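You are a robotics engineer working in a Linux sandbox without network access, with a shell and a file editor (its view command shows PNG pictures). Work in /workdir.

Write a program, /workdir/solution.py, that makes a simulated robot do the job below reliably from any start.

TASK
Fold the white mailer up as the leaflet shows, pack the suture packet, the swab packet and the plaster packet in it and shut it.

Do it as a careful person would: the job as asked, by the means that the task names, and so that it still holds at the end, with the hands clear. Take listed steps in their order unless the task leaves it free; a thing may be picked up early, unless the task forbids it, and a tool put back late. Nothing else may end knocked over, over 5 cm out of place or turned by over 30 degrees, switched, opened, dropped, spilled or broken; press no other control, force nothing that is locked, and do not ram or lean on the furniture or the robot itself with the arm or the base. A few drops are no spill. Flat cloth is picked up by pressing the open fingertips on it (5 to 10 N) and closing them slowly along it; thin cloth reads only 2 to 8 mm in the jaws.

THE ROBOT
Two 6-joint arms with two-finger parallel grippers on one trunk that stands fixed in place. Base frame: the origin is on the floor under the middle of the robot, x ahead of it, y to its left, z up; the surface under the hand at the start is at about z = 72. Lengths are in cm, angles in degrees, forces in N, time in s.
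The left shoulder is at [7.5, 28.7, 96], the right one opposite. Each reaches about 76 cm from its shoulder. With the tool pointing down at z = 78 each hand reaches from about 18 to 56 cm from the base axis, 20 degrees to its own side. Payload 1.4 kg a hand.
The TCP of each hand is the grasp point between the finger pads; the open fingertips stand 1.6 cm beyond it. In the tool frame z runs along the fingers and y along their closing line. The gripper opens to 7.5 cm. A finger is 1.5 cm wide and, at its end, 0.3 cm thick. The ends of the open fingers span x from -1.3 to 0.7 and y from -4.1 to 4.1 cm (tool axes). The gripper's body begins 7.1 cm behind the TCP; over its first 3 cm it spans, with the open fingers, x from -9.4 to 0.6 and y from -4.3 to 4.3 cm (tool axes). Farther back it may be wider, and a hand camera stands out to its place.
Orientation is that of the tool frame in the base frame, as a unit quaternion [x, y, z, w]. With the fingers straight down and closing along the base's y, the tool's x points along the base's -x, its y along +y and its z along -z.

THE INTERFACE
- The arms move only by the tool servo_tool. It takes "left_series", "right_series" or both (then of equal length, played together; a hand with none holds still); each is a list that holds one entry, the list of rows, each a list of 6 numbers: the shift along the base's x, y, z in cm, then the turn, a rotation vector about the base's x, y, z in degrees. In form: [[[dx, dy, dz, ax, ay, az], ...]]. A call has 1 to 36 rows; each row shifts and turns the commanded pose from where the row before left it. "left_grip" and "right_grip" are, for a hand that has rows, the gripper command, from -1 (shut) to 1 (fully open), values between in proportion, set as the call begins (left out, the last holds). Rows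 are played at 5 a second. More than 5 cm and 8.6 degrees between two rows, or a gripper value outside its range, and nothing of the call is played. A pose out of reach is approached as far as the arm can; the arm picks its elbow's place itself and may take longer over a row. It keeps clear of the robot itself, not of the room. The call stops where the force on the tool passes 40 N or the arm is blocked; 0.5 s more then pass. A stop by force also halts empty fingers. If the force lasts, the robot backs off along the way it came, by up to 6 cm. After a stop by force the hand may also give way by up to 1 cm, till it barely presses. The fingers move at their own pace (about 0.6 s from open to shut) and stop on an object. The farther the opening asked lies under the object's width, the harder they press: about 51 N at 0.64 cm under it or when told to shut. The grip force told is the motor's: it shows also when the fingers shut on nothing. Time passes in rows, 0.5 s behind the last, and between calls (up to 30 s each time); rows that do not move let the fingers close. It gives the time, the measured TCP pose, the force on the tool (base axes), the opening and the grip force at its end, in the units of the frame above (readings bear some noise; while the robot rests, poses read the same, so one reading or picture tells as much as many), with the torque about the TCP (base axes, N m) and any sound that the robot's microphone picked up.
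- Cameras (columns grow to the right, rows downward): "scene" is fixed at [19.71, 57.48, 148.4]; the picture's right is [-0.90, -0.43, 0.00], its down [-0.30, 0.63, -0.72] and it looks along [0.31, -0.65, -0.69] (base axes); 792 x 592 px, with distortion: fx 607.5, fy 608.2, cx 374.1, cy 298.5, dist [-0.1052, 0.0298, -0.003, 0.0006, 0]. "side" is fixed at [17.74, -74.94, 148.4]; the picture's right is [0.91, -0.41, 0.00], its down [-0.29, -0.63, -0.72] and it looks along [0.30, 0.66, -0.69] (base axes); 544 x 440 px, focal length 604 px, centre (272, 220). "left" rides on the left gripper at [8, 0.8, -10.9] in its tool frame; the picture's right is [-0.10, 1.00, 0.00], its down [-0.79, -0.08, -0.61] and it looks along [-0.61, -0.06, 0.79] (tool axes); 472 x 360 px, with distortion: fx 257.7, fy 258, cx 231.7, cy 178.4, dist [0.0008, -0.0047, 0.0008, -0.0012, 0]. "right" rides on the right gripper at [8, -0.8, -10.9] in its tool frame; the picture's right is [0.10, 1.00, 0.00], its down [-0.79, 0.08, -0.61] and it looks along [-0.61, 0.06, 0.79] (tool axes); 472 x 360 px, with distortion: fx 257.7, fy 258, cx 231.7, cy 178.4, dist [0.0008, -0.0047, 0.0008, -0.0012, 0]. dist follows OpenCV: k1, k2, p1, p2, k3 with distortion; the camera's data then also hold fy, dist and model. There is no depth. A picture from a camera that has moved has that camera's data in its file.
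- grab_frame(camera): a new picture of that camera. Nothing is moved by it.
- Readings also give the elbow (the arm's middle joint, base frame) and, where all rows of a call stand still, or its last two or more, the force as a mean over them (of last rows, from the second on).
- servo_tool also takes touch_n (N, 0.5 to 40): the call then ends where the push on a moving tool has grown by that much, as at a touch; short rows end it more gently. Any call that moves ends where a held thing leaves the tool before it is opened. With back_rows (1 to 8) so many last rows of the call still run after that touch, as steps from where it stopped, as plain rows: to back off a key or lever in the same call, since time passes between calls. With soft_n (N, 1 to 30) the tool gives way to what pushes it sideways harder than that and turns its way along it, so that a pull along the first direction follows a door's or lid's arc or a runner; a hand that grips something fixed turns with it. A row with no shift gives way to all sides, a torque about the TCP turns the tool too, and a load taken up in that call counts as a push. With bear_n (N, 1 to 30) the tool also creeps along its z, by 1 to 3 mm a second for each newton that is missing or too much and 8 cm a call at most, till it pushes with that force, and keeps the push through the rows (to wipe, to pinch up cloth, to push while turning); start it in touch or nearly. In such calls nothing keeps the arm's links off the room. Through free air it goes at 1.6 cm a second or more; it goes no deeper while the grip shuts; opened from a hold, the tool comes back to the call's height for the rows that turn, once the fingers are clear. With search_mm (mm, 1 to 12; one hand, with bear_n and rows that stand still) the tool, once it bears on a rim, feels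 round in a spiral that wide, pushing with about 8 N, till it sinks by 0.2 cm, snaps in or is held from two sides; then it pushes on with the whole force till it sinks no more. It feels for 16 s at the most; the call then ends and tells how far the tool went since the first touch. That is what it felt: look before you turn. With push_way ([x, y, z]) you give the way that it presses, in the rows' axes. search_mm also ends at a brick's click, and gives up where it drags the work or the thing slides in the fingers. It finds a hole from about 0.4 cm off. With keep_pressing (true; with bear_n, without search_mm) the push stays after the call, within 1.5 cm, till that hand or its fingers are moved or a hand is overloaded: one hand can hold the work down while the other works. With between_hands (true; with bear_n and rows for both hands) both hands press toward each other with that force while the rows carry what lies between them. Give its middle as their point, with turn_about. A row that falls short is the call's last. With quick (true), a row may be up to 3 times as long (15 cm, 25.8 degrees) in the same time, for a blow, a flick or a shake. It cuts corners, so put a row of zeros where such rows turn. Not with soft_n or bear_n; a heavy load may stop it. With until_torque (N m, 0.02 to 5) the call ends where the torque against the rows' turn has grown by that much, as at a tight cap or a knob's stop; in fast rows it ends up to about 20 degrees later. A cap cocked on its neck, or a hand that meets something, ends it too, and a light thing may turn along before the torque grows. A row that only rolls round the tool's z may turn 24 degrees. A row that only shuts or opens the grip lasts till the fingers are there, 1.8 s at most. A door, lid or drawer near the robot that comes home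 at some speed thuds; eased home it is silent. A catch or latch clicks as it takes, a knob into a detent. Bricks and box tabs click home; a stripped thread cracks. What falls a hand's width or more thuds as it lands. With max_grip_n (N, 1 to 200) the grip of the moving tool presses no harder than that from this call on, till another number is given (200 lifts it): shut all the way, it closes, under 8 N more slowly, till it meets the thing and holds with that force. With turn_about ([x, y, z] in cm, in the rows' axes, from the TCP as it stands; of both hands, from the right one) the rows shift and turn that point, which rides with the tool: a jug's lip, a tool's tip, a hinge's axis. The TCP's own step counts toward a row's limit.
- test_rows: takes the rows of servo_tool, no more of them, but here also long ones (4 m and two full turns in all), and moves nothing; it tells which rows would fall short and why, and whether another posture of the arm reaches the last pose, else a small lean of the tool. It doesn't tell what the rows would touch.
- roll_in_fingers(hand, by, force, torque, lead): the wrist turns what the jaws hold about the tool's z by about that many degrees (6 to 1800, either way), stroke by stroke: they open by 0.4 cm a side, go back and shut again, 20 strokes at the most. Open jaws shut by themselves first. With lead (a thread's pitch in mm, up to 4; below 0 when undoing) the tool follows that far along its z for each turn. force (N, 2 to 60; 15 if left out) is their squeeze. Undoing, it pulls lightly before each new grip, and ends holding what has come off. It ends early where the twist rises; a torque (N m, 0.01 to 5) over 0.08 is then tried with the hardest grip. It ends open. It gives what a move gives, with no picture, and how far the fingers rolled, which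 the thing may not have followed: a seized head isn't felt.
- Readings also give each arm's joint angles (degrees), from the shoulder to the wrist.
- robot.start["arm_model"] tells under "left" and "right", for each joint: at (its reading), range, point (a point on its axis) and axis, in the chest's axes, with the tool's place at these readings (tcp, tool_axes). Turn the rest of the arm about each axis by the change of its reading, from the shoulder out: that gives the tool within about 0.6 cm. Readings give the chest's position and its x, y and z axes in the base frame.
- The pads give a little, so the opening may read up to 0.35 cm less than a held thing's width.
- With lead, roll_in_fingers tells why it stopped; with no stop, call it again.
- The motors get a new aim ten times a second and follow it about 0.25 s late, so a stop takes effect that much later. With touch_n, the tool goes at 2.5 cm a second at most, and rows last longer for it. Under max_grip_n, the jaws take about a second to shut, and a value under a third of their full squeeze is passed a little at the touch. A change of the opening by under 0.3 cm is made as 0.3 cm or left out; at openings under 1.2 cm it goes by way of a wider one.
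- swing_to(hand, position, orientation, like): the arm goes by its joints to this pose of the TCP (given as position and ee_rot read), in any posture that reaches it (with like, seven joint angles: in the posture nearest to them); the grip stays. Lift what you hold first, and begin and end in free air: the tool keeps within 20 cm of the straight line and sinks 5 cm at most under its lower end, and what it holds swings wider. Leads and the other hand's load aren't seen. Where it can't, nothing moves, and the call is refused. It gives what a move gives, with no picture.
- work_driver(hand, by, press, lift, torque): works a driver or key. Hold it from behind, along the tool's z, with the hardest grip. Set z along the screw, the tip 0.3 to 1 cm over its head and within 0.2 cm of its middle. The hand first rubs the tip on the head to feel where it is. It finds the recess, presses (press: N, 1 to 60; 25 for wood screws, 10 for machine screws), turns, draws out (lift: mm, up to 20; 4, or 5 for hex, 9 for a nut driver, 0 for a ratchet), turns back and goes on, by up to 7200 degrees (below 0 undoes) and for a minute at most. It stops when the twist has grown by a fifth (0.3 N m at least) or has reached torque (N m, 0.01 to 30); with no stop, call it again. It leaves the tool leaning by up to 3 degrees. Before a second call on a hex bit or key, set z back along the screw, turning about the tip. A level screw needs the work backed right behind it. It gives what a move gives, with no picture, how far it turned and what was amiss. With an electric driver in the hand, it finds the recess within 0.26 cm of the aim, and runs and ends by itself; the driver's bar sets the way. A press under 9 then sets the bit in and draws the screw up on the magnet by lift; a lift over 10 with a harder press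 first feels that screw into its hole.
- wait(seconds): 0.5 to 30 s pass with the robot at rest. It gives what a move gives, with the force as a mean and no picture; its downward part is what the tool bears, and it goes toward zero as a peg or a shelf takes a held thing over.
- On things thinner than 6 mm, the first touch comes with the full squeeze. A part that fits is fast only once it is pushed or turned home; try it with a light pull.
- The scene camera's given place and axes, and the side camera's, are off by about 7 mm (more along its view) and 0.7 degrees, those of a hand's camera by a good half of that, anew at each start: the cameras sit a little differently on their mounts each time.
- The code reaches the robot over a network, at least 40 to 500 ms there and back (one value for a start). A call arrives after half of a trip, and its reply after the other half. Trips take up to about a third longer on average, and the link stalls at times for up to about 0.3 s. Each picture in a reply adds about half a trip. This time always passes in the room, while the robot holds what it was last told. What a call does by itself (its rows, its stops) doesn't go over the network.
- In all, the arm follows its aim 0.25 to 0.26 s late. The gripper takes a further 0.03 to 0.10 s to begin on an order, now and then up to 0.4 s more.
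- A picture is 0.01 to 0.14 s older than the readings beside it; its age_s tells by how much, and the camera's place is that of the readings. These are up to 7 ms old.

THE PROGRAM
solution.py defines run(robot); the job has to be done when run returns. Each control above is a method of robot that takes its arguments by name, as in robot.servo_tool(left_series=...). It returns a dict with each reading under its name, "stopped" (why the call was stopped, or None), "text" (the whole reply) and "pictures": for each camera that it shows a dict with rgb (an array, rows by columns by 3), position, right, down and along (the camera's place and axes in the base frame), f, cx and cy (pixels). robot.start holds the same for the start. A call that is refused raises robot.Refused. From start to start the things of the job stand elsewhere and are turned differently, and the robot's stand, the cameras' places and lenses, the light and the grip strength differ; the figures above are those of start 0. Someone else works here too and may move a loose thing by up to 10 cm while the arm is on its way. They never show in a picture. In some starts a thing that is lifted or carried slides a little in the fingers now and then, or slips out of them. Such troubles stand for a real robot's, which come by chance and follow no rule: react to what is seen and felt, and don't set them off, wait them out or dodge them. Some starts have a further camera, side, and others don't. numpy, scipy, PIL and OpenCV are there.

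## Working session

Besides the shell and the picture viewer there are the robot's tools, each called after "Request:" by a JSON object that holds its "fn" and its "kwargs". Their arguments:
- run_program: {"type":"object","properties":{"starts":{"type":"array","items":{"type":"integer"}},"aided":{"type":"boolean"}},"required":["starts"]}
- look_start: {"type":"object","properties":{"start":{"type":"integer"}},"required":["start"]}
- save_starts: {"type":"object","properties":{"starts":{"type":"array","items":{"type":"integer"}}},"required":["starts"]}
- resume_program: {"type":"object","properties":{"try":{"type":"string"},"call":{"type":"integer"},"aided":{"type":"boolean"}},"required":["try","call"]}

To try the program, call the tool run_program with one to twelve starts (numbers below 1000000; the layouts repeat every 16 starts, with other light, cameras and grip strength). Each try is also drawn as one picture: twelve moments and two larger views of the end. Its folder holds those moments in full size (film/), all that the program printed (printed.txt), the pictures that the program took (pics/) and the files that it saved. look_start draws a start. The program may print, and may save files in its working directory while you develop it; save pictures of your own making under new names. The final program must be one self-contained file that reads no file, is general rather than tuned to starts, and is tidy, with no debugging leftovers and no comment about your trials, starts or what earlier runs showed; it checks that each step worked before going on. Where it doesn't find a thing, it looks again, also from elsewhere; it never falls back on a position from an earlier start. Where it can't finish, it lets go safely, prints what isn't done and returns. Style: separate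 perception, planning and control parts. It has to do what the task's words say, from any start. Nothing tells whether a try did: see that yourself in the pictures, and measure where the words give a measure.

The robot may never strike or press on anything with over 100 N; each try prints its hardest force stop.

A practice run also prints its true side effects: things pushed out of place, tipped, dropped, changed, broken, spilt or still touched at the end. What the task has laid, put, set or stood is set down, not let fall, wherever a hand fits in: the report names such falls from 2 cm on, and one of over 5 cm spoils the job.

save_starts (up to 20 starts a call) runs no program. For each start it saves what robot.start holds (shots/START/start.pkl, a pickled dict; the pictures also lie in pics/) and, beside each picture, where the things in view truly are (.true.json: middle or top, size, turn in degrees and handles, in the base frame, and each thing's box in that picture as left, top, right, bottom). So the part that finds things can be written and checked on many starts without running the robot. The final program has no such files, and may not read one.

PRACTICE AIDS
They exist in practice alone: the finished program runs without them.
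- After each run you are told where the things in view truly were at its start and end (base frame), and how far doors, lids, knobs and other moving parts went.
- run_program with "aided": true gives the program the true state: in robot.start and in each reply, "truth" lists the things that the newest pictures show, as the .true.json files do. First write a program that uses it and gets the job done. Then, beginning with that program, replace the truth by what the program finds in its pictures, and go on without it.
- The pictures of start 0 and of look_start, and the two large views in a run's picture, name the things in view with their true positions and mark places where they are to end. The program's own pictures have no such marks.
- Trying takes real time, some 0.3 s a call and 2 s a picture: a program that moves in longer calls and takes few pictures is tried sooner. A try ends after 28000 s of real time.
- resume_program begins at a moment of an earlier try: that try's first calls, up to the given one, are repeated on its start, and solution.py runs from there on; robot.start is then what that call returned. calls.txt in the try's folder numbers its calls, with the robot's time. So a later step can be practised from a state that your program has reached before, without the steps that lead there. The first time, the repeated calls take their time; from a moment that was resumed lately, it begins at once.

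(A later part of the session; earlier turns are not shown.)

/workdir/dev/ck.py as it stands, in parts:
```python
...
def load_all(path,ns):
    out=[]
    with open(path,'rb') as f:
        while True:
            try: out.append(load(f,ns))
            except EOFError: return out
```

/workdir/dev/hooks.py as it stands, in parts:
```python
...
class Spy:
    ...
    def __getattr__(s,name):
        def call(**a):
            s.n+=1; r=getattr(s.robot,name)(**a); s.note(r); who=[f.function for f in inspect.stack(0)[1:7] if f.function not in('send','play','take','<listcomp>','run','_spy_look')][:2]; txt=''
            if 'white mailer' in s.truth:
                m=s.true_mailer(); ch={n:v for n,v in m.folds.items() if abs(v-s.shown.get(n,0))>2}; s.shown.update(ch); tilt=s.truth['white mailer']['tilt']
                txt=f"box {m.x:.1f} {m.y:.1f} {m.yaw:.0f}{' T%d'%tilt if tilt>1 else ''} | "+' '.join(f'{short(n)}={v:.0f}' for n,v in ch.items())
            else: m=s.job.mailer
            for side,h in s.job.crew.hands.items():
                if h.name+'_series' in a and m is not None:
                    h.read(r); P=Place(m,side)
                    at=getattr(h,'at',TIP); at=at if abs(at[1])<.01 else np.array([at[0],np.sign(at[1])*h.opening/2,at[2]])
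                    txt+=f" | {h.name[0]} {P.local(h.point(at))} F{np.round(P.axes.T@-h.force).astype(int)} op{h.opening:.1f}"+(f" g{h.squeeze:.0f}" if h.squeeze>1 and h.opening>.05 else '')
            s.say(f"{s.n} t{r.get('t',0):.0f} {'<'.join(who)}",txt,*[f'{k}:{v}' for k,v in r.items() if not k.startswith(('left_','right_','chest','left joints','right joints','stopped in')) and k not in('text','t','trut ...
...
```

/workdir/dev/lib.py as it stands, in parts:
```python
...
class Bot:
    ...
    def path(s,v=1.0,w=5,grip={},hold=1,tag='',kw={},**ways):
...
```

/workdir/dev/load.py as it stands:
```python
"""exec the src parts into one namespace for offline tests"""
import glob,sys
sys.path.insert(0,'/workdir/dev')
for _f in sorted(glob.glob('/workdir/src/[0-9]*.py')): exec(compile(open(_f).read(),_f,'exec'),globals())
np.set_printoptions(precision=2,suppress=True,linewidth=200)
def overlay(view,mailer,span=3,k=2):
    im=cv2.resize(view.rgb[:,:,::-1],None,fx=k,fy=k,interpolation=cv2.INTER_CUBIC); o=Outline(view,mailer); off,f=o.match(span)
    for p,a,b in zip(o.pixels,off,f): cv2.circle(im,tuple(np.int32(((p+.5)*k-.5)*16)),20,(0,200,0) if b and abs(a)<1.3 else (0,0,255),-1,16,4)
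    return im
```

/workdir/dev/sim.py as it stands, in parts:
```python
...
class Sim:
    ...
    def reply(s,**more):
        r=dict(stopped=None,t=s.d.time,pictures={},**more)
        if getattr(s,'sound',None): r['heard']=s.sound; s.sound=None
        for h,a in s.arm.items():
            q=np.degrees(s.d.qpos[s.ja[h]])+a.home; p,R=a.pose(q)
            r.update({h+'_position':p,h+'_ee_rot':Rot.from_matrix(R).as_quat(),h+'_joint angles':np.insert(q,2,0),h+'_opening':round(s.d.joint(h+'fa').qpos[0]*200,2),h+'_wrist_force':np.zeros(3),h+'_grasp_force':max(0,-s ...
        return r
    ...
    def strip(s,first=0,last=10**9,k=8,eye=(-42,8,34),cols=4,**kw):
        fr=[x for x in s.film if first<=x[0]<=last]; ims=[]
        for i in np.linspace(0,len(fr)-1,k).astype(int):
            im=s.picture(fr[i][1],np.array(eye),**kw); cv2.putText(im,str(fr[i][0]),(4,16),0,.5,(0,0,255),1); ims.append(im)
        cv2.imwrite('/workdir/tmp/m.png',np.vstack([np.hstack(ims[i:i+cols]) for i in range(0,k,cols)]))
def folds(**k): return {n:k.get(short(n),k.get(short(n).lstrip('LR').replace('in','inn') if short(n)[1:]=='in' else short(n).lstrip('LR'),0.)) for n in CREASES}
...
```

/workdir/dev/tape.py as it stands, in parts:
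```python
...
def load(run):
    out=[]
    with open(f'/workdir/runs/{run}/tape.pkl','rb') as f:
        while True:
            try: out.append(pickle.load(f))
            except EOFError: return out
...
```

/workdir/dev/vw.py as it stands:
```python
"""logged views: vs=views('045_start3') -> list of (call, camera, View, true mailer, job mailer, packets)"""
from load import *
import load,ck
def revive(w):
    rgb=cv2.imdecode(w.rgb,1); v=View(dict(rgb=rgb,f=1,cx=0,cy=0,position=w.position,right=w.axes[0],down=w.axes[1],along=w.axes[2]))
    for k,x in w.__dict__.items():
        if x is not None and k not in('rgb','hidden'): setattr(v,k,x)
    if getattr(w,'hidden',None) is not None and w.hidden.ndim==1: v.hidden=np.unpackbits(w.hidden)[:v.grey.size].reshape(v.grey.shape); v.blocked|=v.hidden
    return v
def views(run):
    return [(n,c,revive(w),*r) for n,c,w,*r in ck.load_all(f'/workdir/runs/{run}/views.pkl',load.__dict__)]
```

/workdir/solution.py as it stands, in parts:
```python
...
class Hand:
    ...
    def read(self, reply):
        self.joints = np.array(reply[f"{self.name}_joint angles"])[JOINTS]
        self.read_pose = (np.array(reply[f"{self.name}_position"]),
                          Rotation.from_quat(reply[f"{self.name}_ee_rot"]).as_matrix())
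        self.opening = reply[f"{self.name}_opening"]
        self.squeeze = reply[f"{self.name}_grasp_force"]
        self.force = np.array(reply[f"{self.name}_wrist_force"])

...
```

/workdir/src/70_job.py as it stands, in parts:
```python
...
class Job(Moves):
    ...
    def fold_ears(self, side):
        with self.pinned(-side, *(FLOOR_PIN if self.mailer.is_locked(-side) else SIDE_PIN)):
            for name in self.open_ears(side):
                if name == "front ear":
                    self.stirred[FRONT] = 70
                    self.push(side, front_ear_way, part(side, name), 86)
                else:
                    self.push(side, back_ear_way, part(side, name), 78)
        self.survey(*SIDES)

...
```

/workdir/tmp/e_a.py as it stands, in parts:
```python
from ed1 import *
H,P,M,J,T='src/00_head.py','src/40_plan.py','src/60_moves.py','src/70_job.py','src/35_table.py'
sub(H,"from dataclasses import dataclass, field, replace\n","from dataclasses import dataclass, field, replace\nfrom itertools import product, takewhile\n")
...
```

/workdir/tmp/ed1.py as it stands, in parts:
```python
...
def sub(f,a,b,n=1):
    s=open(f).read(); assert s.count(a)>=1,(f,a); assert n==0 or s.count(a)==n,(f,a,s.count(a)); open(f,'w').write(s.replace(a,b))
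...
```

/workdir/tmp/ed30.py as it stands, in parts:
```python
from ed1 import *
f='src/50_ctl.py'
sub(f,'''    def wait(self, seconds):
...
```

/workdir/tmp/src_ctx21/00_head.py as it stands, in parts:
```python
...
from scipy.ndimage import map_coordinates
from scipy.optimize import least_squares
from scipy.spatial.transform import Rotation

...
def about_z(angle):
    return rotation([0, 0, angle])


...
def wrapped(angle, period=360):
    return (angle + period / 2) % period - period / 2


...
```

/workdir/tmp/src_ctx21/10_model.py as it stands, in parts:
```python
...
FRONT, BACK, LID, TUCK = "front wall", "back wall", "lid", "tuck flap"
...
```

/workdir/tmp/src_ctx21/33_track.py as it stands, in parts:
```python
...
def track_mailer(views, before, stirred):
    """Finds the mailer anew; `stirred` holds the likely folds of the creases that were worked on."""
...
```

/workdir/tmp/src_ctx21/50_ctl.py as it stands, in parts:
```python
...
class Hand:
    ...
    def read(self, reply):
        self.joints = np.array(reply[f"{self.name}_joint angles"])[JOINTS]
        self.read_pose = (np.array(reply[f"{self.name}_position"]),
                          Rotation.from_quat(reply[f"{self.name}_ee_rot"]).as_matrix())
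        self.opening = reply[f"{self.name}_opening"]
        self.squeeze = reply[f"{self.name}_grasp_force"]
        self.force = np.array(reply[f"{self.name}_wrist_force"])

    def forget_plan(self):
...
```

```bash
cd /workdir/tmp && cat > g3.py <<'EOF'
"old against new priors in the survey after a front ear's fold"
import sys,glob; sys.path.insert(0,'/workdir/dev')
from vw import *
E={'old':[],'new':[],'ear':[]}
for d in sorted(glob.glob('/workdir/runs/060_start*'))[int(sys.argv[1])::2]:
    run=d.split('/')[-1]
    for n,c,w,T,M,P,st,fn,ages in ck.load_all(d+'/views.pkl',load.__dict__):
        if len(st)==1 and 'front ear' in list(st)[0] and fn=='survey':
            v=revive(w); ear=list(st)[0]; out=[]
            for k,s in(('old',st),('ear',{ear:86}),('new',{ear:86,FRONT:70})):
                f=track_mailer([v],M,s); m=f.mailer; dd=(m.origin-T.origin)@about_z(T.yaw)
                e=[m.folds[ear]-T.folds[ear],m.folds[FRONT]-T.folds[FRONT],dd[0],dd[1],wrapped(m.yaw-T.yaw)]; E[k].append(e); out.append(f'{k} {np.round(e,1)} {f.share:.2f}')
            print(run[-3:],n,f'true {T.folds[ear]:.0f} {T.folds[FRONT]:.0f} (was {M.folds[FRONT]:.0f})',*out,sep=' | ')
for k in E: print(k,np.abs(E[k]).mean(0),np.abs(E[k]).max(0))
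EOF
(python3 g3.py 0 > a.txt 2>&1 &); python3 g3.py 1 > b.txt 2>&1; sleep 4; cat a.txt b.txt
```

```text
113 | 222 | true 87 66 (was 76) | old [-11.6   8.2  -0.1   0.1   0. ] 0.64 | ear [-2.3 -0.3 -0.1  0.2  0. ] 0.83 | new [-0.2 -0.5 -0.1  0.1  0.1] 0.83
113 | 243 | true 89 70 (was 65) | old [ 0.4  0.6 -0.1  0.1  0.1] 0.85 | ear [ 0.3  0.6 -0.1  0.   0.1] 0.85 | new [ 0.3  0.7 -0.1 -0.   0.1] 0.85
115 | 183 | true 84 66 (was 75) | old [-1.8  1.6 -0.1  0.  -0.6] 0.74 | ear [-0.9  0.4 -0.1  0.1 -0.6] 0.74 | new [-0.5 -0.2 -0.1  0.1 -0.6] 0.90
115 | 204 | true 88 68 (was 65) | old [ 0.6  0.1 -0.3 -0.   0.5] 0.86 | ear [ 0.6  0.2 -0.3 -0.   0.5] 0.86 | new [ 0.6  0.2 -0.3 -0.   0.5] 0.86
117 | 219 | true 86 69 (was 77) | old [ 0.  -0.3 -0.   0.1  0.2] 0.85 | ear [-0.1 -0.  -0.   0.1  0.2] 0.73 | new [ 0.  -0.3  0.   0.1  0.2] 0.85
117 | 240 | true 87 70 (was 69) | old [ 0.4  0.3  0.1 -0.1  0.6] 0.83 | ear [ 0.3  0.4  0.1 -0.1  0.6] 0.82 | new [ 0.2  0.4  0.1 -0.1  0.6] 0.82
121 | 207 | true 86 65 (was 72) | old [-4.3  4.1 -0.   0.   0.4] 0.72 | ear [ 0.8 -1.  -0.   0.1  0.5] 0.80 | new [ 1.5 -1.  -0.   0.   0.5] 0.80
121 | 228 | true 87 68 (was 65) | old [-0.6 -1.5  0.1 -0.3 -0.2] 0.85 | ear [-0.8 -1.4  0.1 -0.3 -0.2] 0.87 | new [ 0.4 -0.6 -0.  -0.3  0. ] 0.81
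124 | 229 | true 85 67 (was 75) | old [ 0.9 -0.5 -0.2  0.  -0.1] 0.89 | ear [ 0.7 -0.4 -0.2  0.  -0.1] 0.89 | new [ 0.9 -0.6 -0.2  0.  -0.1] 0.89
124 | 250 | true 89 69 (was 66) | old [-0.2 -0.  -0.1 -0.1  0. ] 0.87 | ear [-0.2  0.  -0.2 -0.1  0. ] 0.87 | new [-0.1  0.1 -0.1 -0.1  0. ] 0.87
126 | 247 | true 86 67 (was 77) | old [-89.5  12.3   0.    0.   -0.2] 0.76 | ear [-89.7  12.6   0.    0.   -0.2] 0.76 | new [ 0.3 -0.7  0.1 -0.  -0.1] 0.90
126 | 271 | true 93 67 (was 66) | old [-0.7 -1.   0.1 -0.1  0.2] 0.83 | ear [-0.9 -1.   0.1 -0.1  0.2] 0.84 | new [-1.1 -1.   0.1 -0.1  0.2] 0.84
126 | 285 | true 90 72 (was 66) | old [-1.  -0.  -0.1 -0.1  0.7] 0.85 | ear [-0.8 -0.  -0.  -0.2  0.7] 0.84 | new [-0.5  0.1 -0.1 -0.2  0.7] 0.84
old [8.61 2.35 0.1  0.08 0.3 ] [89.54 12.33  0.28  0.26  0.73]
new [0.5  0.5  0.1  0.09 0.28] [1.49 1.03 0.27 0.29 0.74]
ear [7.55 1.41 0.11 0.1  0.3 ] [89.65 12.6   0.28  0.3   0.71]
114 | 198 | true 84 66 (was 72) | old [ 0.3 -0.7 -0.   0.1 -0.3] 0.92 | ear [ 0.2 -0.6 -0.   0.1 -0.3] 0.92 | new [ 0.2 -0.7 -0.   0.1 -0.3] 0.92
114 | 219 | true 88 67 (was 65) | old [ 0.2 -0.5  0.   0.1  0.4] 0.83 | ear [ 0.1 -0.4  0.   0.1  0.4] 0.83 | new [ 0.1 -0.5  0.1  0.1  0.4] 0.83
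116 | 308 | true 85 64 (was 73) | old [-0.  -0.8 -0.1 -0.   0.1] 0.96 | ear [-0.1 -0.7 -0.1 -0.   0.1] 0.90 | new [-0.1 -0.6 -0.1  0.   0.1] 0.91
116 | 329 | true 88 66 (was 63) | old [ 0.7 -1.4  0.2 -0.4  0.5] 0.90 | ear [ 0.8 -1.3  0.2 -0.4  0.6] 0.91 | new [ 0.7 -1.2  0.2 -0.5  0.6] 0.91
118 | 219 | true 85 69 (was 79) | old [-6.2  5.3  0.1  0.2 -1.3] 0.72 | ear [ 1.6  2.1  0.1  0.2 -1.3] 0.71 | new [ 0.6 -0.   0.1  0.1 -1.3] 0.85
118 | 240 | true 89 72 (was 69) | old [-0.6 -0.1  0.2 -0.1 -0.3] 0.88 | ear [-1.1  0.1  0.1 -0.1 -0.3] 0.89 | new [-1.1  0.3  0.1 -0.2 -0.3] 0.87
123 | 187 | true 87 64 (was 72) | old [-0.5 -0.8 -0.   0.   0.1] 0.94 | ear [-0.2 -0.7 -0.1  0.1  0.1] 0.94 | new [-0.3 -0.8 -0.   0.1  0.1] 0.94
123 | 208 | true 87 66 (was 64) | old [ 0.1 -0.5  0.   0.   0.5] 0.90 | ear [ 0.  -0.5  0.   0.   0.5] 0.89 | new [ 0.1 -0.4  0.   0.   0.5] 0.89
125 | 197 | true 86 65 (was 71) | old [ 0.9 -0.5 -0.2 -0.1 -0.6] 0.88 | ear [ 0.8 -0.5 -0.2 -0.1 -0.6] 0.88 | new [ 0.8 -0.5 -0.2 -0.1 -0.6] 0.88
125 | 218 | true 88 66 (was 64) | old [ 0.4 -0.5 -0.  -0.1 -0.3] 0.85 | ear [ 0.2 -0.5 -0.  -0.1 -0.3] 0.85 | new [ 0.2 -0.4 -0.  -0.1 -0.3] 0.85
127 | 217 | true 87 70 (was 77) | old [ 0.6  3.5  0.  -0.   0. ] 0.71 | ear [ 0.  -0.6  0.   0.   0. ] 0.86 | new [ 0.2 -0.6  0.   0.   0. ] 0.85
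127 | 238 | true 89 72 (was 69) | old [-0.5  0.  -0.  -0.   0.3] 0.84 | ear [-0.7  0.1 -0.  -0.   0.3] 0.84 | new [-0.8  0.   0.  -0.   0.3] 0.84
old [0.9  1.22 0.08 0.09 0.4 ] [6.21 5.32 0.24 0.4  1.32]
new [0.42 0.51 0.08 0.1  0.39] [1.1  1.22 0.22 0.45 1.28]
ear [0.48 0.67 0.08 0.11 0.4 ] [1.61 2.12 0.23 0.44 1.31]
```

```bash
cd /workdir && sed -i 's/self.stirred\[FRONT\] = 70/self.stirred[FRONT] = 68      # the push leans the wall out/' src/70_job.py && cat build.py && python3 build.py && wc solution.py && python3 - <<'EOF'
import ast,re
s=open('/workdir/solution.py').read(); t=ast.parse(s)
names=[]
for n in ast.walk(t):
    if isinstance(n,(ast.FunctionDef,ast.ClassDef)): names.append(n.name)
for n in t.body:
    if isinstance(n,ast.Assign):
        for x in ast.walk(n):
            if isinstance(x,ast.Name) and isinstance(x.ctx,ast.Store): names.append(x.id)
    if isinstance(n,(ast.Import,ast.ImportFrom)): names+=[a.asname or a.name for a in n.names]
print('unused',[n for n in set(names) if len(re.findall(r'\b'+n+r'\b',s))<2])
for f in ast.walk(t):
    if isinstance(f,ast.FunctionDef):
        st={x.id for x in ast.walk(f) if isinstance(x,ast.Name) and isinstance(x.ctx,ast.Store)}|{a.arg for a in f.args.args}
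        ld={x.id for x in ast.walk(f) if isinstance(x,ast.Name) and isinstance(x.ctx,ast.Load)}
        u=st-ld-{'_','self'}
        if u: print(f.name,u)
at={x.attr for x in ast.walk(t) if isinstance(x,ast.Attribute) and isinstance(x.ctx,ast.Store)}-{x.attr for x in ast.walk(t) if isinstance(x,ast.Attribute) and isinstance(x.ctx,ast.Load)}
print('attrs never read',at)
L=s.split('\n'); print([sum(len(l)>k for l in L) for k in(100,120,130,140)])
for i,l in enumerate(L):
    if len(l)>128: print(i+1,len(l),l.strip()[:70])
EOF
cd tmp && timeout 500 python3 r3.py 3 w
```

```text
"""python3 build.py [experiment.py]: solution.py from src/ (with the dev hooks and an experiment if given)."""
import glob,sys
s=''.join(open(f).read().rstrip('\n')+'\n\n\n' for f in sorted(glob.glob('/workdir/src/[0-9]*.py'))).rstrip('\n')+'\n'
if len(sys.argv)>1: s+=open('/workdir/dev/hooks.py').read()+'\n'+open(sys.argv[1]).read()
open('/workdir/solution.py','w').write(s)
  2329  13692 119140 solution.py
unused ['__call__', 'run', 'least_squares']
aim_roughly {'pixels'}
attrs never read {'force'}
[248, 47, 6, 2]
517 130 overlap = np.maximum(1 - np.abs(along) / np.maximum(length[:, None], l
518 135 return np.minimum(length, 10) / np.maximum((overlap * np.clip(2 - np.a
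1110 131 for pitch, v, (camera, inner), side in product((20, 30, 5), (5.5, -5.5
1528 130 crew.follow(pressing(share, max(hand.opening - 0.5, 0), 24 - 8 * share
1608 130 first, *way = (on_front_ear(at, *now) for now in np.linspace((folds[FR
1615 142 crew.follow(*(replace(raised(goal, higher), push=at.axes @ push) for g
1741 137 crew.follow(self.on_outer_wall(side, 9.6, 3.4, 25, 1, pace=STEADY), se
1829 136 crew.swing(self.place(side)((0, 19, 22), posture(90, LID_PITCH)), self
1850 143 self.crew.follow(*(self.on_tuck_flap(side, fold, np.interp(fold, (40, 
2157 129 self.achieve(f"moving the {name} aside", lambda: not self.is_in_the_wa
3 t1862 x42 drag1 pin1,5.5,90,20 slide1>0 slide1>0 p13 p13 p13 {('lock_side_wall', 'fb2', 'fb2'): 1.3, ('lock_side_wall', 'fb2', 'fa2'): 1.4, ('lock_side_wall', 'fb2', 'fb3'): 1.3} box 9 ()
```

```bash
cd /workdir && cat src/30_see.py src/35_table.py
```

```text
# ======================================================================================
# Perception: cameras, and the mailer's edges in their pictures
# ======================================================================================

class View:
    """A picture and its camera. A hand's view also keeps the arm's readings."""

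    def __init__(self, picture):
        self.rgb = np.asarray(picture["rgb"])
        self.lens = np.array([[picture["f"], 0, picture["cx"]],
                              [0, picture.get("fy", picture["f"]), picture["cy"]], [0, 0, 1]])
        self.distortion = np.array(picture.get("dist", np.zeros(5)), float)
        self.position = self.read_position = np.array(picture["position"], float)
        self.axes = self.read_axes = unit([picture["right"], picture["down"], picture["along"]])
        self.read_pose = self.joints = self.moving = None
        self.grey = cv2.GaussianBlur(self.rgb.astype(np.float32).mean(2), (0, 0), 0.6)
        dark = cv2.GaussianBlur(self.grey, (0, 0), 2.5) < 0.3 * np.percentile(self.grey, 97)
        self.blocked = cv2.dilate(np.uint8(dark), np.ones((7, 7)))      # where the robot is in the way
        self.hidden = np.zeros_like(self.blocked)                       # ... for certain

    def hide(self, shapes):
        """Marks the pixels behind these convex shapes."""
        for pixels in self.project(shapes):
            cv2.fillConvexPoly(self.hidden, cv2.convexHull(np.int32(pixels)), 1)
        self.hidden = cv2.dilate(self.hidden, np.ones((13, 13)))
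        self.blocked |= self.hidden

    def project(self, points):
        local = (points - self.position) @ self.axes.T
        x, y = np.moveaxis(local[..., :2] / np.maximum(local[..., 2:], 0.5), -1, 0)
        k1, k2, p1, p2, _ = self.distortion
        r2 = np.minimum(x * x + y * y, 2)
        scale = 1 + k1 * r2 + k2 * r2 * r2
        bent = np.stack([x * scale + 2 * p1 * x * y + p2 * (r2 + 2 * x * x),
                         y * scale + 2 * p2 * x * y + p1 * (r2 + 2 * y * y)], -1)
        return bent * np.diag(self.lens)[:2] + self.lens[:2, 2]

    def rays(self, pixels):
        flat = cv2.undistortPoints(np.array(pixels, float).reshape(-1, 1, 2), self.lens, self.distortion)[:, 0]
        return np.c_[flat, np.ones(len(flat))] @ self.axes

    def onto_level(self, pixels, z):
        rays = self.rays(pixels)
        return self.position + rays * (z - self.position[2]) / rays[:, 2:]

    def shows(self, pixels, margin=3):
        return ((pixels >= margin) & (pixels < np.array(self.grey.shape[::-1]) - 1 - margin)).all(-1)

    def move(self, change):
        self.position, self.axes = self.position + change[:3], self.axes @ rotation(change[3:]).T


def sampled(image, pixels, order=1):
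    return map_coordinates(image, [pixels[..., 1], pixels[..., 0]], order=order, mode="nearest")


EDGE_SPACING = 0.45


def edge_samples():
    """Points along all outlines of the flat blank: their panel, place and outward direction."""
    names, points, outward = [], [], []
    for name, panel in PANELS.items():
        for a, b in zip(panel.outline, np.roll(panel.outline, -1, 0)):
            length = np.linalg.norm(b - a)
            for share in (steps(0.3, length - 0.3, EDGE_SPACING) / length if length > 0.9 else []):
                u, v = a + share * (b - a)
                on_notch, on_tab = u < -11.6 and abs(v) < 1.3, abs(v) > 22.4 and 1.7 < abs(u) < 4
                if not on_notch and not on_tab:
                    names.append(name)
                    points.append((u, v, CARD / 2))
                    outward.append(((b - a)[1] / length, (a - b)[0] / length, 0))
    return np.array([list(PANELS).index(name) for name in names]), np.array(points), np.array(outward)


EDGE_PANEL, EDGE_POINT, EDGE_OUTWARD = edge_samples()


def carried_by(crease, name):
    return name == crease or name != "floor" and carried_by(crease, PANELS[name].parent)


CARRIED = np.array([[carried_by(crease, name) for crease in CREASES] for name in PANELS])


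def inner_sides(outline):
    """Rows (a, b, c) such that a u + b v + c > 0 within a convex outline."""
    inward = unit(np.roll(outline, -1, 0) - outline) @ [[0, 1], [-1, 0]]
    return np.resize(np.c_[inward, 0.02 - (outline * inward).sum(1)], (10, 3))


INNER_SIDES = np.float32([inner_sides(panel.outline) for panel in PANELS.values()])


def panel_hits(frames, eye, targets):
    """For each panel and each ray from the eye through a target: at what share of the way they meet (inf: never)."""
    turns, shifts = (np.float32(items) for items in zip(*frames.values()))
    start = np.einsum("pi,pij->pj", np.float32(eye) - shifts, turns)[..., None]
    rays = turns.transpose(0, 2, 1) @ np.float32(targets - eye).T
    share = (np.float32(CARD) * (start[:, 2] > CARD / 2) - start[:, 2]) / (rays[:, 2] + 1e-9)
    spots = start + share[:, None] * rays
    spots[:, 2] = 1
    return np.where((share > 0) & ((INNER_SIDES @ spots).min(1) > 0), share, np.inf)


class Outline:
    """The edges of the mailer that a view should show."""

    def __init__(self, view, mailer, every=1):
        frames = mailer.panel_frames()
        turns, shifts = (np.array(items) for items in zip(*frames.values()))
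        points, outward = ((turns[EDGE_PANEL] @ vectors[..., None])[..., 0] for vectors in (EDGE_POINT, EDGE_OUTWARD))
        points, normal = points + shifts[EDGE_PANEL], turns[EDGE_PANEL, :, 2]
        sight = view.position - points
        facing = (unit(sight) * normal).sum(1, keepdims=True)
        normal = normal * np.sign(facing)
        points = points + normal * CARD / 2 * np.minimum(np.abs(facing) / 0.15, 1)
        pixels = view.project(points)
        keep = every * np.flatnonzero((view.shows(pixels) & (sight @ view.axes[2] < -2))[::every])
        keep = keep[sampled(view.blocked, pixels[keep], 0) == 0]
        hits = panel_hits(frames, view.position, points[keep] - 0.1 * outward[keep])
        hits[EDGE_PANEL[keep], np.arange(len(keep))] = np.inf
        keep = keep[hits.min(0) > 1]
        points, pixels, outward, normal, facing = (values[keep] for values in (points, pixels, outward, normal, facing))
        along = view.project(points + 0.05 * np.cross(normal, outward)) - pixels
        length = np.linalg.norm(along, axis=1) / 0.05 * EDGE_SPACING
        clear, alone = length > 0.7, np.ones(len(keep), bool)
        for beyond in (0.25, 0.6):
            hits = panel_hits(frames, view.position, points + beyond * outward)
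            nothing = np.isinf(hits.min(0))
            same_shade = np.abs((turns[hits.argmin(0), :, 2] * normal).sum(1)) > cosd(30)
            clear &= nothing | ~same_shade | (hits.min(0) > 1.04)
            alone &= nothing
        across = along @ [[0, 1], [-1, 0]]
        across *= ((view.project(points + 0.05 * outward) - pixels) * across).sum(1, keepdims=True)
        self.view, self.panel, self.length = view, EDGE_PANEL[keep][clear], every * length[clear]
        self.points, self.pixels, self.across = points[clear], pixels[clear], unit(across[clear] + 1e-12)
        self.lit = (alone & (normal[:, 2] > 0.8) & (np.abs(facing[:, 0]) > 0.15))[clear]    # brighter than what is behind

    def weights(self):
        """The length of edge (px) that each point stands for; edges that fall on each other share it."""
        pixels, across, length = np.float32(self.pixels), np.float32(self.across), np.float32(self.length)
        off, along = ((pixels @ way.T - (pixels * way).sum(1)) for way in (across, across[:, ::-1] * np.float32([1, -1])))
        overlap = np.maximum(1 - np.abs(along) / np.maximum(length[:, None], length), 0) * np.minimum(length[:, None] / length, 1)
        return np.minimum(length, 10) / np.maximum((overlap * np.clip(2 - np.abs(off) / 2, 0, 1) * (across @ across.T) ** 2).sum(0), 1)

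    def contrast(self, offsets):
        """How much each point's surroundings look like its edge, at these offsets across it."""
        spots = self.pixels[:, None] + offsets[None, :, None] * self.across[:, None]
        inner, outer = (sampled(self.view.grey, spots + way * self.across[:, None]) for way in (-0.75, 0.75))
        drop = np.where(self.lit[:, None], (inner - outer) * (inner > 100), 30 * np.tanh(np.abs(inner - outer) / 30))
        return drop * (sampled(self.view.blocked, spots, 0) == 0)

    def match(self, span):
        """The offset of the likeliest edge within the span (px) from each point, and whether there is one."""
        offsets = np.arange(-span - 0.25, span + 0.26, 0.25)
        contrast = self.contrast(offsets)
        peaks = (contrast[:, 1:-1] >= np.maximum(contrast[:, :-2], contrast[:, 2:])) * contrast[:, 1:-1]
        best = (peaks * np.exp(-0.5 * (offsets[1:-1] / span) ** 2)).argmax(1)
        return offsets[best + 1], peaks[np.arange(len(best)), best] > np.where(self.lit, 12, 6)

    def gradients(self, mailer):
        """How the points move across their edges (px) with the mailer's place, its folds and the camera."""
        by_point = np.stack([((self.view.project(self.points + 0.01 * axis) - self.pixels) * self.across).sum(1)
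                             for axis in np.eye(3)], 1) / 0.01

        def by_turn(pivot):
            return np.radians(np.cross(self.points - pivot, by_point))

        frames, by_folds = mailer.panel_frames(), []
        for name in CREASES:
            (turn, shift), panel = frames[name], PANELS[name]
            by_folds.append(by_turn(turn @ [*panel.crease, CARD / 2] + shift) @ turn @ [*panel.axis, 0])
        return (np.c_[by_point[:, :2], by_turn(mailer.origin)[:, 2], np.transpose(by_folds) * CARRIED[self.panel]],
                -np.c_[by_point, by_turn(self.view.position)])


@dataclass
class Fit:
    mailer: Mailer
    support: np.ndarray     # for each panel, how many points of its edges were found
    expected: np.ndarray    # ... and how many should have been in sight
    covariance: np.ndarray  # of the place, the folds and each view's camera

    @property
    def share(self):
        return self.support.sum() / max(self.expected.sum(), 1)


def fit_edges(views, mailer, spans, place=(0, 0), folds=0, camera=(0, 0)):
    """Moves the mailer and the views' cameras, within these spreads, till the edges match the pictures."""
    spread = np.r_[place[0], place[0], place[1], np.broadcast_to(folds, len(CREASES)),
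                   np.tile(np.repeat(camera, 3), len(views))] + 1e-4
    own, change = 3 + len(CREASES), np.zeros(len(spread))
    for span in spans:
        rows, misses, support, expected = [], [], np.zeros(len(PANELS)), np.zeros(len(PANELS))
        for index, view in enumerate(views):
            outline = Outline(view, mailer)
            offsets, found = outline.match(span)
            row = np.zeros((len(offsets), len(spread)))
            row[:, :own], row[:, own + 6 * index:own + 6 * index + 6] = outline.gradients(mailer)
            rows.append(row[found])
            misses.append(offsets[found])
            np.add.at(support, outline.panel, found & (np.abs(offsets) < 1.3))
            np.add.at(expected, outline.panel, 1)
        rows, misses, step = np.vstack(rows), np.concatenate(misses), np.zeros(len(spread))
        for scale in np.array([1, 0.5, 0.3, 0.2, 0.2]) * span:
            weights = 1 / (1 + ((misses - rows @ step) / scale) ** 2) / max(1, scale) ** 2
            covariance = np.linalg.inv(rows.T * weights @ rows + np.diag(spread ** -2))
            step = covariance @ (rows.T @ (weights * misses) - change / spread ** 2)
        change += step
        mailer = Mailer(mailer.x + step[0], mailer.y + step[1], mailer.yaw + step[2],
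                        {name: mailer.folds[name] + more for name, more in zip(CREASES, step[3:])})
        for view, move in zip(views, step[own:].reshape(-1, 6)):
            view.move(move)
    return Fit(mailer, support, expected, covariance)


def aim_roughly(view, mailer, reach=8):
    """Turns a view's camera, by up to `reach` about each axis, to where the mailer's outline fits best."""
    outline = Outline(view, mailer)
    pixels, across = outline.pixels[outline.lit], outline.across[outline.lit]
    smooth = cv2.GaussianBlur(view.grey, (0, 0), 3)
    slope = np.dstack(np.gradient(smooth)[::-1]) * (cv2.dilate(view.blocked, np.ones((9, 9))) == 0)[..., None]
    slope /= np.linalg.norm(slope, axis=2, keepdims=True) + 1.5
    rays = (outline.points[outline.lit] - view.position) @ view.axes.T
    turns = np.array(np.meshgrid(steps(-reach, reach, 0.8), steps(-reach, reach, 0.8), steps(-reach, reach, 2)))
    turns = turns.reshape(3, -1).T
    turned = np.einsum("ni,kij->knj", rays, Rotation.from_rotvec(turns, degrees=True).as_matrix())
    spots = np.rint(turned[..., :2] / turned[..., 2:] * view.lens[0, 0] + view.lens[:2, 2]).astype(int)
    inside = view.shows(spots)
    spots[~inside] = 0
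    score = (-(slope[spots[..., 1], spots[..., 0]] * across).sum(2) * inside).sum(1)
    view.move(np.r_[0, 0, 0, turns[score.argmax()] @ view.axes])


def calibrate_arm(arm, views, blank):
    """Fits an arm's errors to its camera's views of the flat blank; tells how many views agree."""
    for rough in (True, False):
        sightings = []
        for view in views:
            view.position, view.axes = arm.true_camera(view)
            if rough:
                aim_roughly(view, blank)
            fit = fit_edges([view], blank, (16, 12, 8, 5, 3, 3) if rough else (8, 5, 3, 3), camera=(1.5, 4))
            if fit.share > 0.6 and fit.support.sum() > 50:
                sightings.append((view, view.position, view.axes, fit.covariance[-6:, -6:]))
        misfits = arm.calibrate(sightings)
    return np.count_nonzero(misfits < 3)


def calibrate_arms(arms, views, blank):
    """Calibrates both arms, whose feet also tell where the blank lies. Gives the blank, or None if views disagree."""
    for arm, own in zip(arms, views):
        arm.errors = np.zeros_like(arm.errors)
        calibrate_arm(arm, own, blank)
    shift = np.mean([arm.errors[12:14] for arm in arms], 0)
    blank = blank.moved_to(*blank.pose - [*shift, 0])
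    for arm in arms:
        arm.errors[12:14] -= shift
    return blank if min(calibrate_arm(arm, own, blank) for arm, own in zip(arms, views)) >= 5 else None


# ======================================================================================
# Perception: what lies on the table
# ======================================================================================

CELL = 0.5
MAP_X, MAP_Y = np.meshgrid(np.arange(0, 90, CELL), np.arange(-64, 64, CELL), indexing="ij")


def from_above(view, image):
    """An image of this view laid out on the table's map, and the cells that it shows."""
    pixels = view.project(np.dstack([MAP_X, MAP_Y, np.full_like(MAP_X, TABLE_Z)])).astype(np.float32)
    laid_out = cv2.remap(cv2.GaussianBlur(image, (0, 0), 1.2), pixels, None, cv2.INTER_LINEAR, borderMode=cv2.BORDER_REPLICATE)
    return laid_out, view.shows(pixels) & (sampled(view.hidden, pixels, 0) == 0)


def cells_under(shapes, margin=0.0):
    """The cells of the map within a margin of these convex shapes."""
    cells = np.zeros(MAP_X.shape, np.uint8)
    for corners in shapes:
        hull = cv2.convexHull(np.int32(np.rint((corners[:, 1::-1] - [MAP_Y[0, 0], MAP_X[0, 0]]) / CELL)))
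        cv2.fillConvexPoly(cells, hull, 1)
    return cv2.distanceTransform(1 - cells, cv2.DIST_L2, 3) * CELL <= margin


def find_blank(view):
    """The best fit of the flat blank anywhere on the table."""
    shade, seen = from_above(view, np.log(view.grey + 20))
    slope = np.array(np.gradient(cv2.GaussianBlur(shade, (0, 0), 1))) * seen
    slope = np.float32(slope / (np.linalg.norm(slope, axis=0) + 0.02))
    beyond = EDGE_POINT + 0.6 * EDGE_OUTWARD + [0, 0, TABLE_Z]
    outer = np.isinf(panel_hits(Mailer(0, 0, 0).panel_frames(), np.array([0, 0, 1e3]), beyond).min(0))
    guesses = []
    for yaw in range(-180, 180, 3):
        cells = np.int32(np.rint(EDGE_POINT[outer] @ about_z(yaw).T / CELL)) + 60
        pattern = np.zeros((121, 121, 3), np.float32)
        np.add.at(pattern, (cells[:, 0], cells[:, 1]), -EDGE_OUTWARD[outer] @ about_z(yaw).T)
        score = sum(cv2.filter2D(slope[axis], -1, pattern[..., axis], borderType=cv2.BORDER_CONSTANT) for axis in (0, 1))
        guesses.append((score.max(), MAP_X.flat[score.argmax()], MAP_Y.flat[score.argmax()], yaw))
    return fit_edges([view], Mailer(*max(guesses)[1:]), (8, 5, 3, 3), place=(2, 4))


def bare_table(views, blank):
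    """The cells that some view shows as plain grey table."""
    around = cells_under(blank.corners(), 9) & ~cells_under(blank.corners(), 3) & (MAP_X > 34)
    bare = np.zeros(MAP_X.shape, bool)
    for view in views:
        colour, seen = from_above(view, np.log(view.rgb.astype(np.float32) + 20))
        plain = seen & (np.hypot(*np.gradient(colour, axis=(0, 1))).max(2) < 0.035)
        if np.count_nonzero(plain & around) > 200:
            tone = colour - np.median(colour[plain & around], 0)
            plain &= (np.ptp(tone, axis=2) < 0.12) & (np.abs(tone.mean(2)) < 0.35)
            bare |= cv2.morphologyEx(np.uint8(plain), cv2.MORPH_OPEN, np.ones((7, 7))) > 0
    return bare


def table_edge(view, blank):
    """How far ahead the table begins, if the view shows a long straight edge across the robot's front."""
    colour, seen = from_above(view, np.log(view.rgb.astype(np.float32) + 20))
    along_x, along_y = (np.abs(slope).max(2) for slope in np.gradient(colour, axis=(0, 1)))
    counted = seen & ~cells_under(blank.corners(), 2) & (np.abs(MAP_Y) < 45)
    marks = np.float32(counted & (along_x > 0.02) & (along_x > 2 * along_y))
    edge = 0.0
    for slant in np.arange(-0.05, 0.051, 0.01):
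        cells = np.dstack([(MAP_Y - MAP_Y[0, 0]), MAP_X + slant * MAP_Y]) / CELL
        found, looked = (sampled(np.float32(image), cells).sum(1) for image in (marks, counted))
        edge = max([edge, *MAP_X[(found > 0.6 * looked) & (found * CELL > 18) & (MAP_X[:, 0] < 40), 0]])
    return edge


def packet_colour(view, packet):
    hue, saturation, value = np.moveaxis(cv2.cvtColor(np.float32(view.rgb / 255), cv2.COLOR_RGB2HSV), 2, 0)
    least = np.interp(value, (0.85, 0.97), (0.33, 0.14))     # strong light washes colours out
    return np.uint8((np.abs(wrapped(hue - packet.hue)) < 20) & (saturation > least) & (saturation * value > 0.09))


def shows_inside(view, mailer, packet):
    """Whether a view from above shows the packet's colour within the box's walls."""
    pixels = np.argwhere(cv2.morphologyEx(packet_colour(view, packet), cv2.MORPH_OPEN, np.ones((3, 3))))[:, ::-1]
    if len(pixels) == 0:
        return False
    spots = (view.onto_level(pixels, TABLE_Z + packet.level + PACKET_HEIGHT) - mailer.origin) @ about_z(mailer.yaw)
    return np.count_nonzero((np.abs(spots[:, :2]) < [HALF_DEPTH, HALF_WIDTH]).all(1)) > 200


def match_packet(view, packet, middle, cell=0.2):
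    """The best place for the packet near a point, and its misfit: 0 for a white label in a coloured border on grey."""
    ticks = np.arange(-55, 56) * cell
    spots = np.dstack([*np.meshgrid(ticks, ticks), np.zeros((len(ticks),) * 2)]) + middle
    pixels = view.project(spots).astype(np.float32)
    seen = view.shows(pixels) & (sampled(view.hidden, pixels, 0) == 0)
    tone = np.log(cv2.remap(view.rgb, pixels, None, cv2.INTER_LINEAR) + 20.0)
    tone -= np.median(tone[seen], 0) if seen.any() else 0
    coloured = np.clip(tone @ unit(cosd(packet.hue - np.array([0, 120, 240]))) / 0.1 - 0.5, 0, 1)
    marks = np.float32(np.where(seen, np.maximum(coloured, np.clip(tone.mean(2) / 0.2 - 0.5, 0, 0.8)), 0.4))

    def cells(corners):
        flat = view.onto_level(view.project(corners), middle[2]) - middle
        shape = np.zeros(marks.shape, np.uint8)
        return cv2.fillConvexPoly(shape, cv2.convexHull(np.int32(16 * (flat[:, :2] - ticks[0]) / cell)), 1, shift=4)

    def best_shift(yaw):
        placed = replace(packet, x=middle[0], y=middle[1], yaw=yaw)
        inside = cells(placed.corners(-0.1))
        around = cv2.dilate(inside, np.ones((11, 11))) - inside
        scores = cv2.filter2D(marks, -1, np.float32(inside / inside.sum() - around / around.sum()))[30:-30, 30:-30]
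        _, score, _, (column, row) = cv2.minMaxLoc(scores)
        return replace(placed, x=middle[0] + ticks[30 + column], y=middle[1] + ticks[30 + row]), 0.9 - score

    found, _ = min(map(best_shift, range(-90, 90, 6)), key=lambda match: match[1])
    found, misfit = min(map(best_shift, found.yaw + np.arange(-4, 5)), key=lambda match: match[1])
    whole, label = (cells(found.corners(margin)[4:]) > 0 for margin in (0, -1.7))
    return found, misfit + coloured[label].mean() + max(1 - coloured[whole].mean() / 0.15, 0) + (1 - seen[whole].mean()) / 2


def find_packet(view, packet):
    """The packet where the view shows it best (None if it isn't seen), and its misfit."""
    joined = cv2.morphologyEx(packet_colour(view, packet), cv2.MORPH_CLOSE, np.ones((5, 5)))
    matches = [(None, 0.72)]
    for contour in cv2.findContours(joined, cv2.RETR_EXTERNAL, cv2.CHAIN_APPROX_SIMPLE)[0]:
        hull = cv2.convexHull(contour)[:, 0]
        if cv2.contourArea(hull) > 80 and view.rays(hull)[:, 2].max() < -0.2:
            top = TABLE_Z + packet.level + PACKET_HEIGHT
            (x, y), size, _ = cv2.minAreaRect(np.float32(view.onto_level(hull, top)[:, :2]))
            if 15 < x < 80 and abs(y) < 62 and 3.5 < max(size) < packet.length + 5:
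                matches.append(match_packet(view, packet, np.array([x, y, top])))
    return min(matches, key=lambda match: match[1])
```

```bash
cd /workdir && cat > tmp/ed2.py <<'EOF'
from ed1 import *
sub('src/00_head.py','from scipy.optimize import least_squares\n','')
sub('src/30_see.py','    pixels, across = outline.pixels[outline.lit], outline.across[outline.lit]\n','    across = outline.across[outline.lit]\n')
sub('src/50_ctl.py','        self.force = np.array(reply[f"{self.name}_wrist_force"])\n','')
sub('dev/hooks.py',"P.axes.T@-h.force","P.axes.T@-np.array(r[h.name+'_wrist_force'])")
EOF
PYTHONPATH=tmp python3 tmp/ed2.py; python3 build.py; cp solution.py tmp/before_wrap.py; for f in src/*.py; do awk -v f=$f 'length>120{print f":"NR": "$0}' $f; done
```

```text
src/20_arm.py:20: HAND_BOXES = np.array([[(0, -2.2, -14), (-9.4, -6, -12), (-7.5, -3, -26)], [(10.5, 2.2, -10), (0.6, 6, -5), (-1.5, 3, -12)]])
src/30_see.py:138:         self.lit = (alone & (normal[:, 2] > 0.8) & (np.abs(facing[:, 0]) > 0.15))[clear]    # brighter than what is behind
src/30_see.py:143:         off, along = ((pixels @ way.T - (pixels * way).sum(1)) for way in (across, across[:, ::-1] * np.float32([1, -1])))
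src/30_see.py:144:         overlap = np.maximum(1 - np.abs(along) / np.maximum(length[:, None], length), 0) * np.minimum(length[:, None] / length, 1)
src/30_see.py:145:         return np.minimum(length, 10) / np.maximum((overlap * np.clip(2 - np.abs(off) / 2, 0, 1) * (across @ across.T) ** 2).sum(0), 1)
src/33_track.py:22:         signed = [ridges * np.maximum(np.cos(angle - way), 0) ** 16 for way in np.arange(DIRECTIONS) * 2 * np.pi / DIRECTIONS]
src/33_track.py:26:             near, around = (2.5 * tolerance * cv2.GaussianBlur(image, (0, 0), width) for width in (tolerance, 3 * tolerance))
src/35_table.py:12:     laid_out = cv2.remap(cv2.GaussianBlur(image, (0, 0), 1.2), pixels, None, cv2.INTER_LINEAR, borderMode=cv2.BORDER_REPLICATE)
src/35_table.py:37:         score = sum(cv2.filter2D(slope[axis], -1, pattern[..., axis], borderType=cv2.BORDER_CONSTANT) for axis in (0, 1))
src/35_table.py:112:     return found, misfit + coloured[label].mean() + max(1 - coloured[whole].mean() / 0.15, 0) + (1 - seen[whole].mean()) / 2
src/40_plan.py:121:             at((10, 13, 11), posture(180, 10, -50)), at((6, 10, 10), posture(90, 30, 35)), at((0, 16, 10), posture(90, 35))]
src/40_plan.py:125:     """The pose (x, y, yaw) for the work: on the table, and as clear of the things to both sides as the arms' reach allows."""
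src/40_plan.py:149:     return cells_under([*work, fingers, *(panel for passing in route(mailer, goal) for panel in passing.corners())], 1.5)
src/40_plan.py:154:     """How a hand straddles a flap, one finger on the card inside its crease and one behind its edge, and rolls it up."""
src/40_plan.py:195:                 for pitch, v, (camera, inner), side in product((20, 30, 5), (5.5, -5.5), ((90, -1), (270, 1)), SIDES)), key=strain)
src/40_plan.py:220:         free, held = (Place(mailer, side).behind(FRONT, (-9.6, v), -CARD / 2, {FRONT: now}) for now in (fold, fold + inward))
src/40_plan.py:224:             stretch = list(takewhile(lambda pose: arms[side].reaches(pose, raised(pose, 8), backed(pose, 3), slack=4), stretch))
src/40_plan.py:246:         goal = Place(Mailer(packet.x, packet.y, yaw), side)((0, 0.5, packet.level + 1.2), posture(90, pitch, roll), at=PADS)
src/40_plan.py:257:     return replace(goal, point=[moved.x, moved.y, 0] + turn @ (goal.point - [packet.x, packet.y, 0]), turn=turn @ goal.turn)
src/40_plan.py:272:         return cv2.blur(np.float32(cells), [2 * int((size / 2 + margin) / CELL) + 1 for size in (packet.width, packet.length)])
src/40_plan.py:329:     over = at.sweep("front wall", [(90, -10.3, 0, 0.3, turn), (120, -10.3, 0, 0.3, turn), (152, -10.6, 0, 0.1, upright)])
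src/40_plan.py:355:                           (150, -7.4, 12.8, 0.2, posture(90, 35, -5)), (174, -7.4, 12.8, 0.1, posture(90, 35, -8))], 0.8)
src/40_plan.py:365:                            (125, 7.8, 12.3, 0.6, posture(180, 42, -40)), (154, 7.8, 12.3, 0.5, posture(180, 44, -25))], 0.8)
src/40_plan.py:374:                           (145, 16.6, 11.9, 0.5, posture(180, 42, -48)), (178, 16.6, 12.0, 0.2, posture(180, 45, -45))], 0.8)
src/50_ctl.py:144:         queue = [[poses[min(index, len(poses) - 1)] for poses in own] for index in range(max(map(len, own), default=0) + rest)]
src/60_moves.py:39:                 crew.follow(pressing(share, max(hand.opening - 0.5, 0), 24 - 8 * share), openings={side: narrower}, max_grip_n=12)
src/60_moves.py:119:         first, *way = (on_front_ear(at, *now) for now in np.linspace((folds[FRONT], folds[part(side, "front ear")]), (84, 84), 4))
src/60_moves.py:126:         crew.follow(*(replace(raised(goal, higher), push=at.axes @ push) for goal, push in zip(way, ([3, 0, -11], [2, 0, -14], [0, 0, -14]))))
src/60_moves.py:162:         crew.follow(first, at_wall(now, bent, 5.2, 1.2, 3.2), at_wall(now, bend, 4.5, 0, 3.2), at_wall(now, bend, 2.5, 0, 3.2))
src/60_moves.py:167:         crew.follow(*(at_wall(rise, min(np.interp(rise, (15, most), (bend, max(bent, 20))), 112 - rise), 2.5, opening=0.3)
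src/60_moves.py:199:             outside = at((SIDE_WALL_U, 23.6, 1.2), posture(180, 28, -35))      # the front ear may hold the wall down flat
src/60_moves.py:202:             crew.follow(outside, at((SIDE_WALL_U, 20.6, 1.1), posture(180, 28, -46)), at((SIDE_WALL_U, 18.2, 1.6), leaning),
src/60_moves.py:207:         """The upper finger presses right on the wall's narrow top, so that its crease gives and not only the inner wall's.
src/60_moves.py:216:                 crew.follow(self.on_outer_wall(side, v, z - lower, lean, 1.5, force, opening=opening), openings={side: opening})
src/60_moves.py:252:                 crew.follow(self.on_outer_wall(side, 9.6, 3.4, 25, 1, pace=STEADY), self.on_outer_wall(side, 9.4, 5, 58, 2, pace=STEADY))
src/60_moves.py:340:         crew.swing(self.place(side)((0, 19, 22), posture(90, LID_PITCH)), self.on_tuck_flap(side, now, gap=2, v=15), openings={side: 5})
src/60_moves.py:361:         self.crew.follow(*(self.on_tuck_flap(side, fold, np.interp(fold, (40, 120), (lid, -28)), push=np.interp(fold, (30, 60), (8, 2)) * DOWN)
src/60_moves.py:384:             crew.follow(self.on_side_wall(side, top + [0, 0, height], opening, force * DOWN, STEADY), openings={side: opening})
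src/60_moves.py:396:         """One finger keeps the tuck flap bent just enough to pass the front wall while the other brings the lid down."""
src/60_moves.py:407:         over = [at(at.behind("tuck flap", (26.4, LID_V), 0, {"tuck flap": fold, "lid": now - back + 0.15 * (fold - bent)}),
src/60_moves.py:408:                    turn, 0.6, rotation([0, -30, 0]) @ [0, 0, -2], fingertip(turn, 1, widest)) for fold in steps(bent, 108, 12)]
src/70_job.py:29:             self.work("creasing an inner wall", lambda: self.mailer.bend(side) > 15, self.crease_inner_wall, side, tries=5)
src/70_job.py:88:         self.bare = bare_table(views, self.mailer) | cells_under([packet.corners() for packet in self.known_packets()], 3)
src/70_job.py:200:         return self.fold(FRONT) > 55 and -1 < x < 1.6 * slack and abs(y) < 2.5 * slack and abs(wrapped(yaw)) < 5.5 * slack
src/70_job.py:210:             self.achieve(f"moving the {name} aside", lambda: not self.is_in_the_way(name, needed), self.move_aside, name, needed)
src/70_job.py:240:         self.pinch_fold(Pinch(side, (0, 16.3), 180, 1, 6.2, pitch=(5, 10), most_inset=0.6, bite=12), self.mailer.bend(side))
src/70_job.py:312:             self.stirred.update({part(side, "outer wall"): 32, part(side, "inner wall"): self.fold(part(side, "inner wall"))})
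```

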